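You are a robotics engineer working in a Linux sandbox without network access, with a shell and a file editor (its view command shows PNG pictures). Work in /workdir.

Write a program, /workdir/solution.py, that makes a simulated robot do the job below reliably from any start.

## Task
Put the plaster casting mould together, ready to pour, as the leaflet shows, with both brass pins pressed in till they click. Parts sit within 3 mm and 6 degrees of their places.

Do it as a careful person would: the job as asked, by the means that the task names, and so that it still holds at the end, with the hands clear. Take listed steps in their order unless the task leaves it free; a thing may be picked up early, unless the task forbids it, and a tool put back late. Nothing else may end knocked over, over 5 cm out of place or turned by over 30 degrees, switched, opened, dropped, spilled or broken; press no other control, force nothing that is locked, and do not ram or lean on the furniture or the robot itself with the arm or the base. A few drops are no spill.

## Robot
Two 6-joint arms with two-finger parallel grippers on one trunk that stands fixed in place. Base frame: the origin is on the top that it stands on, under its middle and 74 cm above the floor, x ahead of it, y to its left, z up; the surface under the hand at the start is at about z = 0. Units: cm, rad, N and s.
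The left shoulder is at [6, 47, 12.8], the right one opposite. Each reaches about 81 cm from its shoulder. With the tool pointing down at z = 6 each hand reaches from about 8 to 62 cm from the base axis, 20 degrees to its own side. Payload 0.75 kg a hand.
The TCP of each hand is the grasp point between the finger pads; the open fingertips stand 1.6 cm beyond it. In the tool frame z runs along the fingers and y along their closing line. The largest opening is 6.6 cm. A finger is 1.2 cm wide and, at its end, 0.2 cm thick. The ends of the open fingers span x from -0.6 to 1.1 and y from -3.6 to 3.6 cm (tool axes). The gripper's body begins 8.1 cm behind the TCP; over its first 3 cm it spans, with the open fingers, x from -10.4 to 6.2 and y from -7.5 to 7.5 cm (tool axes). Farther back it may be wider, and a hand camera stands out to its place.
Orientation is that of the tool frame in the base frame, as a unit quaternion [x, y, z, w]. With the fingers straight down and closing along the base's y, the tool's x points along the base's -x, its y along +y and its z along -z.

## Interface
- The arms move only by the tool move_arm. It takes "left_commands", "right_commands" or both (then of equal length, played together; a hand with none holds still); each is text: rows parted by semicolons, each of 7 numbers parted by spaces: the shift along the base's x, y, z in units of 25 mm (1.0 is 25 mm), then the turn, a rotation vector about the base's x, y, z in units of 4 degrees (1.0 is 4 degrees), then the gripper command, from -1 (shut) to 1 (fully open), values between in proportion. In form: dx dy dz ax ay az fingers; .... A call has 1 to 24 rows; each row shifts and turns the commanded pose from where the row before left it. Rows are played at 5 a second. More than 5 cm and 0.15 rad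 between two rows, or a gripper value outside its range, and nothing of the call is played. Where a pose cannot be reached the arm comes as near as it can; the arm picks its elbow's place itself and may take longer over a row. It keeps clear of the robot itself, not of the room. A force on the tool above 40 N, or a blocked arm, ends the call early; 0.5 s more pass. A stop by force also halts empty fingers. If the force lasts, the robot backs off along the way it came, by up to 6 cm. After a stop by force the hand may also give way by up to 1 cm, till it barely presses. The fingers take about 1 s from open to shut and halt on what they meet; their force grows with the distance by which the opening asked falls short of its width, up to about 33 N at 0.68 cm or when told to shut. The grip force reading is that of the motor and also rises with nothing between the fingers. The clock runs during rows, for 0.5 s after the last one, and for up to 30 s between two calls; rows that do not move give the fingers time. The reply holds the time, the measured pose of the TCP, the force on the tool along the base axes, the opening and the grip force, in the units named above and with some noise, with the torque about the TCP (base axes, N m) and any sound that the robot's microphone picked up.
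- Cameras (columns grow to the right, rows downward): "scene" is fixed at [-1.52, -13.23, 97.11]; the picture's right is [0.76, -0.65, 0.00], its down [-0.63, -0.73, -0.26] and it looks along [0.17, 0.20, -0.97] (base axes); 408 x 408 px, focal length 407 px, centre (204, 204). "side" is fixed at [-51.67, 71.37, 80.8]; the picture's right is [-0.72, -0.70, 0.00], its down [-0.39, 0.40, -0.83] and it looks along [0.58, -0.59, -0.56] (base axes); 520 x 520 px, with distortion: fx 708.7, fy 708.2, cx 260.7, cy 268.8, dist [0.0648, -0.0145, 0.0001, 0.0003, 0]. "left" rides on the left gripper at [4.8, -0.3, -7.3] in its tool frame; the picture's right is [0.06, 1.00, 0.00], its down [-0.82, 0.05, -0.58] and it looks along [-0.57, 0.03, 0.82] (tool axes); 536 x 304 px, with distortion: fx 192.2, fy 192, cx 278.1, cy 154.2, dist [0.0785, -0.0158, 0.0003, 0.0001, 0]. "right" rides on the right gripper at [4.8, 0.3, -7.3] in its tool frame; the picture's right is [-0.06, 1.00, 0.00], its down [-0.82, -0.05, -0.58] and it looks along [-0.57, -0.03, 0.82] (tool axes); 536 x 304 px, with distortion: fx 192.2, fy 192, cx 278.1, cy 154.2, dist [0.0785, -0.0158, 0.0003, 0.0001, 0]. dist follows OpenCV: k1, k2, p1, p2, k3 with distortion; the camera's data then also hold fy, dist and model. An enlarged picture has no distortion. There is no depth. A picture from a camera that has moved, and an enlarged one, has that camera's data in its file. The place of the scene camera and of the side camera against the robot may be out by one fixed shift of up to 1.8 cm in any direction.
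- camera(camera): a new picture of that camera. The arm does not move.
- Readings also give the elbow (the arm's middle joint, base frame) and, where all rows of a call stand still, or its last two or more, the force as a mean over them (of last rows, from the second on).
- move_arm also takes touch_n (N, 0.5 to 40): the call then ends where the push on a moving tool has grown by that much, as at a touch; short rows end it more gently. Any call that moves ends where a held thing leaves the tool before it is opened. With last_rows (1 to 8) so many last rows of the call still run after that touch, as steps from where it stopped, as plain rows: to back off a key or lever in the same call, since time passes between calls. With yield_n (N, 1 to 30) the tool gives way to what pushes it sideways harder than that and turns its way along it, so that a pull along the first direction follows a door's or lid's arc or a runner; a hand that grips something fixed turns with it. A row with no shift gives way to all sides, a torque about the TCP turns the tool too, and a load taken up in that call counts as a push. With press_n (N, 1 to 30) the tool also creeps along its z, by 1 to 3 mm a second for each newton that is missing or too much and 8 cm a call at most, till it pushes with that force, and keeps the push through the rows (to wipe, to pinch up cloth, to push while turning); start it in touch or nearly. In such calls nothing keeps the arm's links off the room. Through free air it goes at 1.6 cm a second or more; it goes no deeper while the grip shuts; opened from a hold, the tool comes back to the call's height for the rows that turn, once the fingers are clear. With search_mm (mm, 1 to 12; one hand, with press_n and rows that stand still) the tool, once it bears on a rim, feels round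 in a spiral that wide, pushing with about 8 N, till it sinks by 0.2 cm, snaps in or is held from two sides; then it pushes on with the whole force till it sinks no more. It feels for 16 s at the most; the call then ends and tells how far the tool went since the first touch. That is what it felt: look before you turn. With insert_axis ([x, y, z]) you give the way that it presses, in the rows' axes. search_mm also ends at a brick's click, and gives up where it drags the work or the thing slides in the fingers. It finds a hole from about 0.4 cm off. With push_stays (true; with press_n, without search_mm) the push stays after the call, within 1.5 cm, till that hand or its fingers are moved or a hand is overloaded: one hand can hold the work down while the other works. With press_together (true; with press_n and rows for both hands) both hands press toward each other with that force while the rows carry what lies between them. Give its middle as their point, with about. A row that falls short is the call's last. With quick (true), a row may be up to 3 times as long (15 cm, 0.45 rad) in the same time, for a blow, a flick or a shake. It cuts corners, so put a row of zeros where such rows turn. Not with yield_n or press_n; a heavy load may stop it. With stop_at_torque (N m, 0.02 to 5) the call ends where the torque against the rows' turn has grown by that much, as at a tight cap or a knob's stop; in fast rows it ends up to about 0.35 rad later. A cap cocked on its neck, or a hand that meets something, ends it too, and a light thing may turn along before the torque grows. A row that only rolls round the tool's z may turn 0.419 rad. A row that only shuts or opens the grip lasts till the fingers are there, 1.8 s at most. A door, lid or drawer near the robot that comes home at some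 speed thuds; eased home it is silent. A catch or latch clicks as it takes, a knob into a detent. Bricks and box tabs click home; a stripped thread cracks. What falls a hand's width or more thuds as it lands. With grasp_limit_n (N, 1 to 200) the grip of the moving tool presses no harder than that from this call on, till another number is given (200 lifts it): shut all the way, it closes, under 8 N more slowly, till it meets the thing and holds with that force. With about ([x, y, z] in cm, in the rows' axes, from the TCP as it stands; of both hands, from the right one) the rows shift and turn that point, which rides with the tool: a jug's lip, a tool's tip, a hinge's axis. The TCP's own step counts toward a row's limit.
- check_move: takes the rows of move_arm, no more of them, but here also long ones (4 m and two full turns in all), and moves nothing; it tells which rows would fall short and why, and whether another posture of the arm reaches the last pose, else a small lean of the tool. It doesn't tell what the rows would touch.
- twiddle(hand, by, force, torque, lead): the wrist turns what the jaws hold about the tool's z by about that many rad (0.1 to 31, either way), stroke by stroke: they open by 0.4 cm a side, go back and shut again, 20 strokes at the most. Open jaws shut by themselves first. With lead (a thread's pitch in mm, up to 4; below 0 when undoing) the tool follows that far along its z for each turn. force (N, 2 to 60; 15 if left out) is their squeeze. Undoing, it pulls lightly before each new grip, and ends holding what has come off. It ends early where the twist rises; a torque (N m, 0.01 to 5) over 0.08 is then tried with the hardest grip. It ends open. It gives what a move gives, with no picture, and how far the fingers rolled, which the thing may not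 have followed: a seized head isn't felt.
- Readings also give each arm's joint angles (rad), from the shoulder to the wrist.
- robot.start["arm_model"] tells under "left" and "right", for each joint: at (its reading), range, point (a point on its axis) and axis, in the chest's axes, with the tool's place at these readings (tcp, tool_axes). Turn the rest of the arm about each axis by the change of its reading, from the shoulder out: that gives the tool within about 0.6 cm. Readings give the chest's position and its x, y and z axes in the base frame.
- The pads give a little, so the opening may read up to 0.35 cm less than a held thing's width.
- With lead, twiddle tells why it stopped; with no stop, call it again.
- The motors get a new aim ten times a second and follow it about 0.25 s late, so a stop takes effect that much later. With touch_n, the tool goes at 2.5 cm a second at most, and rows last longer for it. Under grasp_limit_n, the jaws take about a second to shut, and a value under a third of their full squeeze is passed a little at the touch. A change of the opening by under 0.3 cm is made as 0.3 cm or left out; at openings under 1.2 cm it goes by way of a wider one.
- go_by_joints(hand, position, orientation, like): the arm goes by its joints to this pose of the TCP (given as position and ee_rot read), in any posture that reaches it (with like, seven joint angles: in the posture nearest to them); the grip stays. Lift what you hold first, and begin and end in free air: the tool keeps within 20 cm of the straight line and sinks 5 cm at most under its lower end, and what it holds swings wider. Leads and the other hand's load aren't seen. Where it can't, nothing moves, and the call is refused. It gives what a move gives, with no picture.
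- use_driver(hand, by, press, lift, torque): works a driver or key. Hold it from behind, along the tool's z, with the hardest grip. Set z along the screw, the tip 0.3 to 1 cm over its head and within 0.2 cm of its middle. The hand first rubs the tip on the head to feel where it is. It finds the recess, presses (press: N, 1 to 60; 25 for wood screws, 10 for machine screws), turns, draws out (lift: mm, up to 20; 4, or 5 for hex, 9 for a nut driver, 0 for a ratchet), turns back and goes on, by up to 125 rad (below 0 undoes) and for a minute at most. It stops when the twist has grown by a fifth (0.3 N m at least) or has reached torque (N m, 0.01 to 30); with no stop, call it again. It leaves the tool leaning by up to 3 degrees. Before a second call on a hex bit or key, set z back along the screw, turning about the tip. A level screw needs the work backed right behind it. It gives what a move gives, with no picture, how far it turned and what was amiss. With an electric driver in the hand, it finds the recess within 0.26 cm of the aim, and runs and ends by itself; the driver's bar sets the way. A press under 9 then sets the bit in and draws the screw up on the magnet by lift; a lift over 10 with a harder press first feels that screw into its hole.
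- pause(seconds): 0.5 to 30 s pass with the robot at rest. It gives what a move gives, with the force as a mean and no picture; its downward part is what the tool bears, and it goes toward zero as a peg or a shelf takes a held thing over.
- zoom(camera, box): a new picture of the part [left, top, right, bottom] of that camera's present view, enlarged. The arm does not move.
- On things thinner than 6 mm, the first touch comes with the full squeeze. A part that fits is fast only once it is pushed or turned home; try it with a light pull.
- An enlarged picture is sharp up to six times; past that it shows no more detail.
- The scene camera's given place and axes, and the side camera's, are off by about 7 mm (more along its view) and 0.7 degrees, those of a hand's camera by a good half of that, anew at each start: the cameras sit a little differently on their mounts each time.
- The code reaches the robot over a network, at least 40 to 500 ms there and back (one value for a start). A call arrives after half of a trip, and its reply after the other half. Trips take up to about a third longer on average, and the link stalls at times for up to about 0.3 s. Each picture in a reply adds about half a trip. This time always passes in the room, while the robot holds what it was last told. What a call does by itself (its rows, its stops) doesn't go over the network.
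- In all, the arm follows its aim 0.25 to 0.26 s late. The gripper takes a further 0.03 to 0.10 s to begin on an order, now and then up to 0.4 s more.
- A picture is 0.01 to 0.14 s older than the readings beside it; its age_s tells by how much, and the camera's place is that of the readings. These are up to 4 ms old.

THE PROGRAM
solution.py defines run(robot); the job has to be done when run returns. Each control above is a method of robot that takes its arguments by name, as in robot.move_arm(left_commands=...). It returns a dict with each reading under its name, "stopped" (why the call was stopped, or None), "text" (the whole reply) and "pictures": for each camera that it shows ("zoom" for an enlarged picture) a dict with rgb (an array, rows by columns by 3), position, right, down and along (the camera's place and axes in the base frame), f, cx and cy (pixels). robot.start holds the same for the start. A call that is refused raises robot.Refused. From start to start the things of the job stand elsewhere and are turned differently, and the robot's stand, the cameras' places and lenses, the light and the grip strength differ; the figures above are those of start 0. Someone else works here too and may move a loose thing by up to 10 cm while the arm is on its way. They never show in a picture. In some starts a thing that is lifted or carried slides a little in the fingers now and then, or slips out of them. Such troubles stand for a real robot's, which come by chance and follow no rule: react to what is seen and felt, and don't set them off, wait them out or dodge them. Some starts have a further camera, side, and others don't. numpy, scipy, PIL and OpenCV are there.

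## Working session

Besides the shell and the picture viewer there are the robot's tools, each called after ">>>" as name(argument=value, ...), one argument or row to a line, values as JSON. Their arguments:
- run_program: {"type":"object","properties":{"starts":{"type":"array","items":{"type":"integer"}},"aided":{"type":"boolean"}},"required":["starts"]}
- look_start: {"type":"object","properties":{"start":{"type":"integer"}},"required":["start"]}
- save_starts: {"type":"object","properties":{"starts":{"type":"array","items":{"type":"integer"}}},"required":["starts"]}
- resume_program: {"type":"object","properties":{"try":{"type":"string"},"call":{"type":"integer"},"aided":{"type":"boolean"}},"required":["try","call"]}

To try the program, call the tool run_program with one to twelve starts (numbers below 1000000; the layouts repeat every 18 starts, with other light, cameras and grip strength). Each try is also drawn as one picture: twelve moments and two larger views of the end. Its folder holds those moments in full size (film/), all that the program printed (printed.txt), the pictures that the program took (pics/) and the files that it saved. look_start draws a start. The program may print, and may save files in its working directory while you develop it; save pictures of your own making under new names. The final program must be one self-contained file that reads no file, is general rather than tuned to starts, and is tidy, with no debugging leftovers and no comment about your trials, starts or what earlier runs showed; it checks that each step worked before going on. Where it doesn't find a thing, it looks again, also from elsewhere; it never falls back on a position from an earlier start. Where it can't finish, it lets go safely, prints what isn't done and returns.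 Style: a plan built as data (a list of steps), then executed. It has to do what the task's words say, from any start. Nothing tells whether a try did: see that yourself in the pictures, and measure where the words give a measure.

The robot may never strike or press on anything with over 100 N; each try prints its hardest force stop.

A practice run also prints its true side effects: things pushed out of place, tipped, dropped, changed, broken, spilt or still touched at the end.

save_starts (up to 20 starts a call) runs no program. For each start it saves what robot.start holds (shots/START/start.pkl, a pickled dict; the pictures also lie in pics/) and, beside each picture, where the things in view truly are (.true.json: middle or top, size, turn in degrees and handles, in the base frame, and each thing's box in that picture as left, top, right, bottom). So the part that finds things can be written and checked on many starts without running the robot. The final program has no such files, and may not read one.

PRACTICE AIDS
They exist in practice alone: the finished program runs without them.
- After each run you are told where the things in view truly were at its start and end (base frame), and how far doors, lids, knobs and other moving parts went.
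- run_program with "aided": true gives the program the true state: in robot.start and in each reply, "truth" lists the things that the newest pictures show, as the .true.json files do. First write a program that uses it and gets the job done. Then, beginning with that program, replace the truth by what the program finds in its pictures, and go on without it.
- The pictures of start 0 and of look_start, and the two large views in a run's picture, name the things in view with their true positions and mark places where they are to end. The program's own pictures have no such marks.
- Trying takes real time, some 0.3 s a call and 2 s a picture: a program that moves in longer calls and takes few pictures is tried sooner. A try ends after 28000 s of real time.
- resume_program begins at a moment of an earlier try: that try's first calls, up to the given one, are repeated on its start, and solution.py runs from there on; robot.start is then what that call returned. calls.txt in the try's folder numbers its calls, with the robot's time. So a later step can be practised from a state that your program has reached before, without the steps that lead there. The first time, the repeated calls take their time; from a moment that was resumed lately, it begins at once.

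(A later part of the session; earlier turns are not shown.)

```bash
cd /workdir && cat src/70_*.py src/80_*.py
```

```text
# ------------------------------------------------------------------ what the hands do

NUDGES = 0.12 * np.array([(0, 0, 0), (0, 0, 0), (1, 1, 0), (-1, -1, 0), (1, -1, 0), (-1, 1, 0)])
IN_FINGERS = [spread((0.06, 0.015, 0.06), (0.012, 0.028, 0.008)) * scale ** 2 for scale in (0.3, 1, 4, 9)]
AT_REST = [spread((0.06, 0.06, 0.08), 0.02) * scale ** 2 for scale in (1, 4, 10)]
SEATED = [spread(0.1, (0.004, 0.004, 0.03)), *AT_REST]


class Worker:
    def __init__(self, world):
        self.world = world

    def space(self, arm, without=()):
        return Space(arm, Terrain(self.world.obstacles(without)), slack=0.018 if arm.held else 0.0)

    # -------------------------------------------------------------- getting about

    def park(self, arm):
        if np.abs(arm.q - PARKED).max() > 0.2:
            arm.follow(self.space(arm).route(PARKED))

    def travel(self, arm, pose, opening=None):
        """Take a hand to a pose. To have an opening there, its fingers shut before it goes, or open afterwards."""
        for other in self.world.arms:
            if other is not arm:
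                self.park(other)
        if opening is not None and opening < arm.width:
            arm.set_jaws(opening)
        arm.follow(self.space(arm).route(arm.readings_at(pose)))
        if opening is not None:
            arm.set_jaws(opening)

    def get_ready(self):
        """Take both arms up above all things, and aside."""
        for arm in self.world.arms:
            arm.take_over(max(33 - arm.pose[2, 3], 1.0))
            arm.follow([np.r_[arm.q[0], PARKED[1:5], arm.q[5]], PARKED])

    def get_clear(self, arm):
        """Bring a hand out into free air and set down what it still holds."""
        if arm.held:
            arm.send([], rest=4)
            if not self.still_holds(arm):
                self.world.forget(arm.held)
                arm.held = None
        if self.space(arm).least_room(arm.q) < 2:
            ways = [Z] if arm.held else [-arm.pose[:3, 2], unit(Z - arm.pose[:3, 2]), Z]
            for pose in (shift(distance * way) @ arm.pose for distance in (4, 2) for way in ways):
                if posture_room(arm.readings_at(pose)) > -0.03:
                    arm.glide(pose, pace=0.3)
                    break
        if arm.astray:
            arm.take_over(1.0)
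        if arm.held:
            self.set_down(arm)

    # -------------------------------------------------------------- looking

    def view_of(self, arm, thing, distance, earlier, along=(0, 0, 0)):
        """A hand's picture of a thing from where it shows well, unlike some earlier postures, rather along an axis."""
        poses, costs = self.space(arm).viewpoints(thing.middle, distance)
        postures = arm.readings_at(poses)
        costs += 0.2 * np.linalg.norm(postures - arm.q, axis=1)
        costs -= 14 * np.abs(unit((poses @ arm.camera.local)[:, :3, 3] - thing.middle) @ along)
        for q in earlier:
            costs += 4 * np.exp(-np.linalg.norm((postures - q) * (2, 2, 2, 1, 1, 0.7), axis=1))
        for k in np.flatnonzero(np.isfinite(costs)):
            costs[k] -= 8 * self.world.share_seen(arm.camera.lens, poses[k] @ arm.camera.local, thing)
        if np.isfinite(costs.min()):
            self.travel(arm, poses[costs.argmin()], WIDEST)
        earlier.append(arm.q)
        return arm.camera.picture()

    def calibrate(self, arm):
        """Learn an arm's errors by looking at the foot from postures that differ."""
        world, good = self.world, 0
        with world.belief.on_trial():
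            for _ in range(7):
                view = self.view_of(arm, world.foot, 28 - 2.5 * good, arm.outlooks)
                world.observe_fingers(arm, view)
                good += bool(world.observe(arm.camera, view, world.foot, enough=0.68 - 0.01 * len(arm.outlooks)))
                if good > 1:
                    world.review(arm.camera, view, without=[world.foot])
                if good == 4:
                    arm.calibrated = True
                    return
            raise Trouble(f"the {arm.name} hand does not make out the foot")

    def hand_views(self):
        """Pictures from the hands: of the mould, and then first of places that the camera overhead cannot see."""
        world, scene = self.world, self.world.fixed[0]
        if any(thing.goal for thing in world.things):
            for arm in world.arms:
                yield arm, self.view_of(arm, world.foot, 26, [])
        spots = moved(world.board.pose, grid(np.arange(-42, 43, 1.5), np.arange(-21, 22, 1.5), [1.5]))
        spots = spots[world.obstacles()[map_cells(spots)] < 2]
        unseen = np.where(in_sight(scene.current(scene.lens), spots, world.screens(scene)), 0.05, 1.0)
        for mirage in world.mirages[-2:]:
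            unseen[np.linalg.norm((spots - mirage.middle)[:, :2], axis=1) < 4] = 10
        near = np.linalg.norm(spots[:, None] - spots, axis=2) < 9
        for _ in range(10):
            spot, options = spots[np.argmax(near @ unseen)], []
            for arm in world.arms:
                poses, costs = self.space(arm).viewpoints(spot, 26)
                for pose in poses[costs < min(costs.min() + 1.5, 6)]:
                    lens = View(arm.camera.lens.rgb, pose @ arm.camera.local, arm.camera.lens.f, arm.camera.lens.centre)
                    seen = np.linalg.norm(spots - lens.eye, axis=1) < 36
                    seen[seen] = in_sight(lens, spots[seen], [(*thing.item, 0.5) for thing in world.things
                                                              if thing.kind is not BOARD])
                    options.append((unseen @ seen, arm, pose, seen))
            unseen[np.linalg.norm(spots - spot, axis=1) < 9] *= 0.5
            if options:
                _, arm, pose, seen = max(options, key=lambda option: option[0])
                unseen[seen] *= 0.03
                self.travel(arm, pose, WIDEST)
                yield arm, arm.camera.picture()

    def survey(self):
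        """Bring what is known of all things up to date with the fixed cameras."""
        world = self.world
        for arm in world.arms:
            self.park(arm)
        for camera in world.fixed:
            view = camera.mosaic()
            for thing in world.review(camera, view):
                if camera is world.fixed[0]:
                    world.forget(thing)
            for kind in world.missing():
                world.find(camera, view, kind)
            if camera is world.fixed[0] and camera.white is not None:
                world.map_cloth(camera, view)
            if not world.missing():
                break
        if {BOARD, FOOT} & set(world.missing()):
            raise Trouble("the foot on its board is not to be seen")

    def shows(self, arm, thing, earlier):
        """Whether a thing is borne out from a new side."""
        view = self.view_of(arm, thing, 17, earlier)
        return self.world.refit(arm.camera, view, thing, AT_REST, shift(thing.kind.shape.centre))

    def nearest_first(self, thing):
        return sorted(self.world.arms, key=lambda arm: np.linalg.norm(arm.shoulder - thing.middle))

    def make_sure(self, thing):
        """Look at a thing from the side till it is clear which way round it lies."""
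        for arm in self.nearest_first(thing):
            earlier = []
            while thing.ambiguous and len(earlier) < 2:
                view = self.view_of(arm, thing, 17, earlier, along=thing.pose[:3, :3] @ thing.kind.telling)
                if self.world.refit(arm.camera, view, thing, AT_REST, shift(thing.kind.shape.centre)) is False:
                    self.lose(thing)
                self.world.tell_apart(arm.camera, view, thing)
        thing.ambiguous = False

    def look_again(self, thing):
        if not self.shows(self.nearest_first(thing)[0], thing, thing.outlooks):
            self.lose(thing)

    def lose(self, thing):
        if self.world.look([thing], self.world.fixed) == [True]:
            self.world.mirages.append(thing)
        self.world.forget(thing)
        raise Trouble(f"the {thing.kind.name} is not where it was thought to be")

    def search(self, kinds):
        """Look with the hands for things that the fixed cameras do not show."""
        world = self.world
        for arm, view in self.hand_views():
            world.review(arm.camera, view)
            known = list(world.things)
            for kind in world.missing():
                world.find(arm.camera, view, kind)
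            for thing in [thing for thing in world.things if thing not in known]:
                if not self.shows(arm, thing, [arm.q]):
                    world.forget(thing)
            if not kinds & set(world.missing()):
                return

    # -------------------------------------------------------------- picking up

    def confirm(self, arm, thing, opening):
        """Look closely at a thing that is about to be taken, and at its neighbours."""
        world, view, stand = self.world, arm.camera.picture(), arm.pose
        is_there = world.refit(arm.camera, view, thing, AT_REST, shift(thing.kind.shape.centre))
        for other in world.review(arm.camera, view, without=[thing]):
            verdict = world.look([other], world.fixed)[0]
            if verdict is False or (verdict is None and not other.doubted):
                other.doubted = True
                raise Trouble(f"the {other.kind.name} seems to have been moved")
        if is_there is None and (is_there := self.shows(arm, thing, [arm.q])):
            self.travel(arm, stand, opening)
        if not is_there:
            self.lose(thing)
        if thing.bottom < BOARD_TOP + 1:
            world.rest(thing)

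    def pick(self, transfer):
        """Take a part and lift it. Does nothing if a close look shows that the grasp has to be chosen anew."""
        thing, arm, grasp, kind = transfer.thing, transfer.arm, transfer.grasp, transfer.thing.kind
        thing.displace(transfer.variant)

        def cost():
            return self.space(arm, [thing]).rate_grasps(kind, [grasp], thing.pose)[0, 0]

        planned = cost()
        self.travel(arm, backed(thing.pose @ grasp.pose, STAND_OFF), grasp.opening)
        self.confirm(arm, thing, grasp.opening)
        if cost() > planned + 1.5:
            return
        arm.settle(backed(thing.pose @ grasp.pose, 2.4), within=0.15)
        if self.world.look([thing], [arm.camera]) == [False]:
            raise Trouble(f"the {kind.name} has gone from under the hand")
        arm.settle(backed(thing.pose @ grasp.pose, 1.2), within=0.09)
        way = (thing.pose @ grasp.pose - arm.pose)[:3, 3]
        blocked = arm.push(unit(way), np.linalg.norm(way), limit=4) < np.linalg.norm(way) - 0.7
        if not blocked:
            arm.push(-Z, kind.feel_down, limit=4)
            arm.set_jaws(0)
        if blocked or not -0.5 < arm.width - grasp.width < 0.35:
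            arm.failures.append(thing.pose @ grasp.pose)
            arm.set_jaws(max(grasp.opening, arm.width + 0.4 * (not blocked)))
            raise Trouble(f"the fingers did not get the {kind.name}")
        arm.held, arm.grasp, thing.goal, thing.match = thing, grasp, None, 1.0
        thing.ride_on(arm)
        thing.loosen(spread((0.05, 0.2, 0.05), (0.06, 0.04, 0.06)), arm.pose @ shift(TIP))
        self.lift(arm)

    def lift(self, arm):
        """Raise the part just taken. If it is seen to have slid in the fingers, it goes back to be taken anew."""
        thing = arm.held
        pinched = moved(inverse(thing.local), TIP)
        arm.glide(raised(arm.pose, LIFT), pace=0.3)
        if not self.sees_held(arm, arm.camera.picture()) or np.linalg.norm(moved(thing.local, pinched) - TIP) > 0.7:
            if self.still_holds(arm):
                self.lower_and_leave(arm, LIFT + 0.3)
            raise Trouble(f"the {thing.kind.name} has slid in the {arm.name} hand")

    @staticmethod
    def still_holds(arm):
        return arm.width > min(0.6 * arm.grasp.width, 1.5)

    def sees_held(self, arm, view):
        """See how the part lies in the fingers. Tells whether it is still there."""
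        thing, pinch = arm.held, inverse(arm.held.local) @ shift(TIP)
        return self.still_holds(arm) and self.world.refit(arm.camera, view, thing, IN_FINGERS, pinch,
                                                          ceiling=thing.match + 0.04) is not False

    # -------------------------------------------------------------- putting down

    @staticmethod
    def hold(arm):
        return Grasp(inverse(arm.held.local), arm.grasp.width, 0.0)

    def sight(self, arm, goal, cameras=()):
        """Look at the held part and at what is to take it."""
        world, view = self.world, arm.camera.picture()
        if not self.sees_held(arm, view):
            raise Trouble(f"the {goal.step.name} has slipped in the {arm.name} hand")
        if world.observe(arm.camera, view, goal.foot) is False and world.look([goal.foot], world.fixed) != [True]:
            raise Trouble("the foot is not where it was thought to be")
        for thing in world.things:
            if thing.goal:
                world.observe(arm.camera, view, thing)
        world.look([goal.foot, *goal.bearers, arm.held], cameras)

    def put(self, arm, goal):
        """Bring the held part over its place, lower it in, let go and see how it sits."""
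        thing, step = arm.held, goal.step
        costs = self.space(arm).rate_goal(step.kind, [self.hold(arm)], goal)[..., 0]
        if not np.isfinite(costs.min()):
            raise Trouble(f"the {step.name} cannot be put in as it is held")
        drop, variant = best_index(costs)
        drop, aside = step.drops[drop], goal.pose[:3, :3] @ step.aside
        thing.displace(inverse(variants(step.kind)[variant]))

        def over(height, offset):
            return shift(height * Z + offset) @ goal.pose @ inverse(thing.local)

        def lower(limit):
            """Go down to where the part may be let go; gives the height that is left."""
            height = (thing.pose - goal.pose)[2, 3]
            return height - arm.push(-Z, height - drop + 0.5 * (drop == 0), limit, thing.local[:3, 3])

        self.travel(arm, over(step.rise, aside))
        goal.foot.may_have_moved((0.03, 0.03, 0.003), (0.0005, 0.0005, 0.004))
        self.sight(arm, goal, self.world.fixed)
        for nudge in NUDGES:
            for height, offset, within in ((0.8, 0.3 * aside, 0.12), (0.35, nudge, 0.08)):
                arm.settle(over(step.entry + height, offset), within, thing.local[:3, 3])
                self.sight(arm, goal)
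            arm.settle(over(step.entry + 0.35, nudge), 0.055, thing.local[:3, 3])
            left = lower(5)
            if left < max(drop + 0.25, step.entry - 0.35):
                break
            arm.glide(raised(arm.pose, 0.8), pace=0.2)
        else:
            raise Trouble(f"the {step.name} does not go in")
        if left > drop + 0.4:
            lower(10)
        thing.goal, thing.presses = goal, 0
        self.let_go(arm, goal.foot)
        self.inspect(arm, thing)

    def set_down(self, arm, stops=()):
        """Lower the held part onto the board by feel: at one of some stops, or else wherever and however it can be."""
        thing = arm.held
        for poses in (np.reshape(stops, (-1, 4, 4)), resting_places(self.world, thing),
                      resting_places(self.world, thing, rests=[(-thing.pose[2, :3], ALL_ROUND)])):
            costs = self.space(arm).rate_grasps(thing.kind, [self.hold(arm)], poses)
            if np.isfinite(costs).any():
                break
        else:
            raise Trouble(f"there is no room to set the {thing.kind.name} down")
        place, variant, _ = best_index(costs + np.linspace(0, 1, len(costs))[:, None, None])
        tool = poses[place] @ variants(thing.kind)[variant] @ inverse(thing.local)
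        self.travel(arm, raised(tool, LIFT))
        arm.settle(raised(tool, 1.8), within=0.2)
        self.lower_and_leave(arm, 3.0)
        thing.shunts += 1

    def lower_and_leave(self, arm, depth):
        thing = arm.held
        arm.push(-Z, depth, limit=4)
        self.let_go(arm, None)
        thing.may_have_moved(0.15, 0.04)
        self.world.rest(thing)

    def let_go(self, arm, base):
        thing, arm.held = arm.held, None
        thing.ride_on(base)
        arm.set_jaws(max(arm.grasp.opening, arm.width + 0.8))
        arm.glide(backed(arm.pose, 2), pace=0.2)
        arm.glide(backed(arm.pose, STAND_OFF - 2))

    def inspect(self, arm, thing):
        """See where a part has come to rest after the hand has left it."""
        world, foot, earlier = self.world, thing.goal.foot, []
        left_at, home = thing.local, inverse(foot.pose) @ thing.goal.pose
        for attempt in range(3):
            thing.local = home
            if attempt or world.share_seen(arm.camera.lens, arm.camera.pose, thing) < 0.45 \
                    or self.space(arm).rooms(arm.q, np.array(WIDEST))[0] < 0.5:
                thing.local = blend(home, left_at, 0.3)
                view = self.view_of(arm, thing, 17, earlier)
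                thing.local = home
            else:
                arm.set_jaws(WIDEST)
                view = arm.camera.picture()
            world.review(arm.camera, view, without=[thing])
            if world.refit(arm.camera, view, thing, SEATED, shift(thing.kind.shape.centre),
                           [left_at, blend(home, left_at, 0.5)]):
                if world.has_toppled(arm.camera, view, thing.kind, thing.pose, [thing]):
                    break
                world.look([foot, thing], world.fixed)
                if thing.local[2, 3] > home[2, 3] - 0.3:
                    return
        world.forget(thing)
        raise Trouble(f"the {thing.kind.name} has not stayed where it was put")

    def press(self, thing):
        """Push a part home from above with the shut fingertips, and draw it into place if it slides."""
        world, goal = self.world, thing.goal
        top = Z * thing.kind.shape.corners[:, 2].max()
        turns = np.array([turn(Z * heading) @ turn((roll, pitch, 0)) @ DOWN for heading, roll, pitch in
                          grid(np.arange(0, 360, 15), np.arange(-15, 16, 5), np.arange(-35, 36, 5)) * DEG])
        touches = TIP + np.outer(np.clip(-turns[:, 2, 0] * 4, -0.4, 0.4), X)
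        tools = np.array([shift(moved(thing.pose, top)) @ tool @ shift(-touch) for tool, touch in zip(turns, touches)])
        travel = max((thing.pose - goal.pose)[2, 3], 0.0)
        costs = np.array([self.space(arm, [thing]).rate([(raised(tools, up), 0.0) for up in (0, -travel, 1.5, 3.5)])
                          + 0.15 * np.linalg.norm(arm.readings_at(tools) - arm.q, axis=1)
                          for arm in world.arms]) + 25 * (1 + turns[:, 2, 2])
        thing.presses += 1
        if not np.isfinite(costs.min()):
            raise Trouble(f"no hand can press on the {thing.kind.name}")
        hand, k = best_index(costs)
        arm = world.arms[hand]

        def over(height):
            return shift(moved(thing.pose, top) + height * Z) @ turns[k] @ shift(-touches[k])

        self.travel(arm, over(3.5), 0.0)
        if world.look([goal.foot, thing], [arm.camera])[1] is False:
            return self.inspect(arm, thing)
        clicks, force = arm.clicks, goal.step.press if travel > 0.15 else min(goal.step.press, 18)
        arm.settle(over(0.4), within=0.08, point=touches[k])
        gone = arm.push(-Z, travel + 1.1, force, touches[k]) if arm.clicks == clicks else 0.0
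        thing.clicked = goal.step.clicks and arm.clicks > clicks
        if thing.clicked:
            thing.fix(goal.step.place)
            thing.may_have_moved(0.05, 0.02)
        elif gone > travel + 1.0:
            world.forget(thing)
            raise Trouble(f"the fingertips did not meet the {thing.kind.name}")
        if goal.step.slides:
            way = (moved(goal.pose, top) - moved(thing.pose, top)) * (1, 1, 0)
            arm.push(unit(way), np.linalg.norm(way), 7, touches[k], bearing=5)
        arm.glide(raised(arm.pose, 1.0), pace=0.2)
        arm.glide(over(3.5))
        if not thing.clicked:
            self.inspect(arm, thing)


# ------------------------------------------------------------------ the job

def on_foot(x, y, z, heading=0.0):
    return turn(Z * heading) @ shift(x, y, FOOT_TOP + z)


PIN_FIT = dict(entry=1.4, drops=(0.5, 0.85), press=33, clicks=True)
HALF_FIT = dict(entry=2.6, aside=(1.0, 0, 0))
CLAMP_FIT = dict(entry=3.25, drops=(0.0, 0.8, 1.6, 2.4), aside=(0, 0.4, 0), rests_on=HALF, press=15,
                 slides=True)

PLAN = [
    Step("first pin", PIN, on_foot(PIN_SPACING, 0, -1.4), **PIN_FIT),
    Step("second pin", PIN, on_foot(PIN_SPACING, 0, -1.4, np.pi), **PIN_FIT),
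    Step("first half", HALF, on_foot(0, 0, 0), **HALF_FIT),
    Step("second half", HALF, on_foot(0, 0, 0, np.pi), **HALF_FIT),
    Step("first clamp", CLAMP, on_foot(0, 5.15, 1.75), **CLAMP_FIT),
    Step("second clamp", CLAMP, on_foot(0, 5.15, 1.75, np.pi), **CLAMP_FIT),
    Step("collar", COLLAR, on_foot(0, 0, 9.55), entry=0.65, rests_on=HALF),
    Step("funnel", FUNNEL, on_foot(0, 0, 10.75), entry=2.0, rests_on=COLLAR),
]

ALLOWED = np.array([0.3, 6 * DEG])
AIMED_AT, PUT_UP_WITH = 0.7, 1.4        # shares of what is allowed: at first, and where nothing more can be done
MOST_MOVES, MOST_TRIES, MOST_REPEATS = 70, 4, 6


def misfit(kind, pose, place):
    """How far a part's middle is from where it belongs, and by how much it is turned."""
    distance = np.linalg.norm(moved(pose, kind.shape.centre) - moved(place, kind.shape.centre))
    twins = pose @ np.array(kind.twins)
    if kind.is_round:
        return np.array([distance, angle_between(twins[:, :3, 2], place[:3, 2]).min()])
    return np.array([distance, np.linalg.norm(rotvec_of(inverse(place) @ twins), axis=1).min()])


class Job:
    def __init__(self, robot, plan):
        self.plan, self.setbacks = plan, (Trouble, robot.Refused, ValueError, cv2.error)
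        self.world = World(robot, [(step.kind, step.place) for step in plan])
        self.worker = Worker(self.world)
        self.tries, self.shares = dict.fromkeys(plan, 0), dict.fromkeys(plan, AIMED_AT)

    def fitted(self, step):
        return next((thing for thing in self.world.things if thing.goal and thing.goal.step is step), None)

    def goal(self, step):
        return Goal(step, self.world.foot, [thing for thing in self.world.all_of(step.rests_on) if thing.goal])

    def is_built_on(self, step):
        return not step.slides and any(self.fitted(later) for later in self.plan[self.plan.index(step):]
                                       if later.kind is not step.kind)

    def is_done(self, step, share):
        """Whether a step's part sits right, to within a share of what is allowed."""
        thing = self.fitted(step)
        if thing is None:
            return False
        if step.clicks and not thing.clicked:
            return (thing.local - step.place)[2, 3] < 0.2 * share and (thing.presses > 0 or self.is_built_on(step))
        return thing.clicked or np.all(misfit(step.kind, thing.local, step.place) < share * ALLOWED)

    def left_to_do(self):
        return [step for step in self.plan if not self.is_done(step, self.shares[step])]

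    def take_stock(self):
        """Free the hands, find all things anew, and see which of them are in their places."""
        world, worker = self.world, self.worker
        for arm in world.arms:
            worker.get_clear(arm)
        worker.survey()
        for arm in world.arms[::-1]:
            if not arm.calibrated:
                worker.calibrate(arm)
        if set(world.missing()) & set(PARTS):
            worker.search(set(world.missing()) & set(PARTS))
        for step in self.plan:
            for thing in world.all_of(step.kind):
                near = np.all(misfit(step.kind, thing.pose, world.foot.pose @ step.place) < ALLOWED)
                if near and not thing.goal and not self.fitted(step):
                    thing.displace(min(variants(step.kind),
                                       key=lambda variant: gap(thing.pose @ variant, world.foot.pose @ step.place)[1]))
                    thing.goal = self.goal(step)
                    thing.ride_on(world.foot)

    def bring(self, step):
        """Carry a loose part to a step's place or to where it can be taken better, or else out of the way."""
        world, worker, goal = self.world, self.worker, self.goal(step)
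        loose = [thing for thing in world.all_of(step.kind) if not thing.goal]
        if not loose:
            raise Trouble(f"the {step.name} is not to be found")
        strays = [thing for thing in world.things if thing.kind in PARTS and not thing.goal and world.is_over_foot(thing)]
        for thing in loose + strays:
            worker.make_sure(thing)
        transfers = [plan_transfer(world, thing, None, resting_places(world, thing))
                     for thing in strays if thing not in loose]
        transfers.append(plan_move(world, [thing for thing in loose if thing in strays] or loose, goal))
        transfer = next((transfer for transfer in transfers if np.isfinite(transfer.cost)), None)
        if transfer is None:
            for thing in loose:
                worker.look_again(thing)
            raise Trouble(f"no way was found to bring the {step.name}")
        worker.pick(transfer)
        if transfer.arm.held and not len(transfer.stops):
            self.tries[step], self.shares[step] = self.tries[step] + 1, AIMED_AT
            worker.put(transfer.arm, goal)
        elif transfer.arm.held:
            worker.set_down(transfer.arm, transfer.stops)

    def can_press(self, step, thing):
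        offset = (thing.pose - thing.goal.pose)[:3, 3]
        near = np.linalg.norm(offset[:2]) < (0.7 if step.slides else 0.4)
        return (step.press and near and misfit(step.kind, thing.local, step.place)[1] < 12 * DEG
                and (step.clicks or step.slides or offset[2] > 0.15) and thing.presses < (4 if step.clicks else 3))

    def can_redo(self, step, thing):
        is_fast = step.clicks and (thing.local - step.place)[2, 3] < 0.28
        if is_fast or self.tries[step] >= (2 if self.is_done(step, 0.9) else MOST_TRIES):
            return False
        return np.isfinite(plan_delivery(self.world, [thing], thing.goal).cost)

    def advance(self, step):
        """Make one move toward getting a step done."""
        thing = self.fitted(step)
        if thing is None:
            self.bring(step)
        elif not self.is_built_on(step) and self.can_press(step, thing):
            self.worker.press(thing)
        elif not self.is_built_on(step) and self.can_redo(step, thing):
            thing.goal = None
            thing.ride_on(None)
        elif self.shares[step] < PUT_UP_WITH:
            self.shares[step] = PUT_UP_WITH
        else:
            raise GiveUp(f"the {step.name} cannot be made to sit right")

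    def carry_out(self):
        """Work through the plan in its order, taking stock after any trouble and before calling it done."""
        self.worker.get_ready()
        up_to_date, troubles = False, []
        for _ in range(MOST_MOVES):
            try:
                if not up_to_date or not self.left_to_do():
                    self.take_stock()
                    up_to_date = True
                    if not self.left_to_do():
                        return
                self.advance(self.left_to_do()[0])
            except self.setbacks as trouble:
                troubles.append(str(trouble))
                if troubles.count(troubles[-1]) > MOST_REPEATS:
                    raise GiveUp(trouble) from trouble
                print(f"Looking afresh, since {trouble}")
                up_to_date = False

    def withdraw(self):
        """Leave nothing in the hands, and the hands clear of everything."""
        for arm in self.world.arms:
            try:
                self.worker.get_clear(arm)
                self.worker.park(arm)
            except self.setbacks as trouble:
                print(f"The {arm.name} arm stays where it is: {trouble}")


def run(robot):
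    job = Job(robot, PLAN)
    try:
        job.carry_out()
    except (GiveUp, *job.setbacks) as reason:
        print(f"Giving up: {reason}")
    job.withdraw()
    left = [step.name for step in PLAN if not job.is_done(step, 1.0)]
    print(f"Not done: {', '.join(left)}" if left else "The mould is together and ready to pour.")
```

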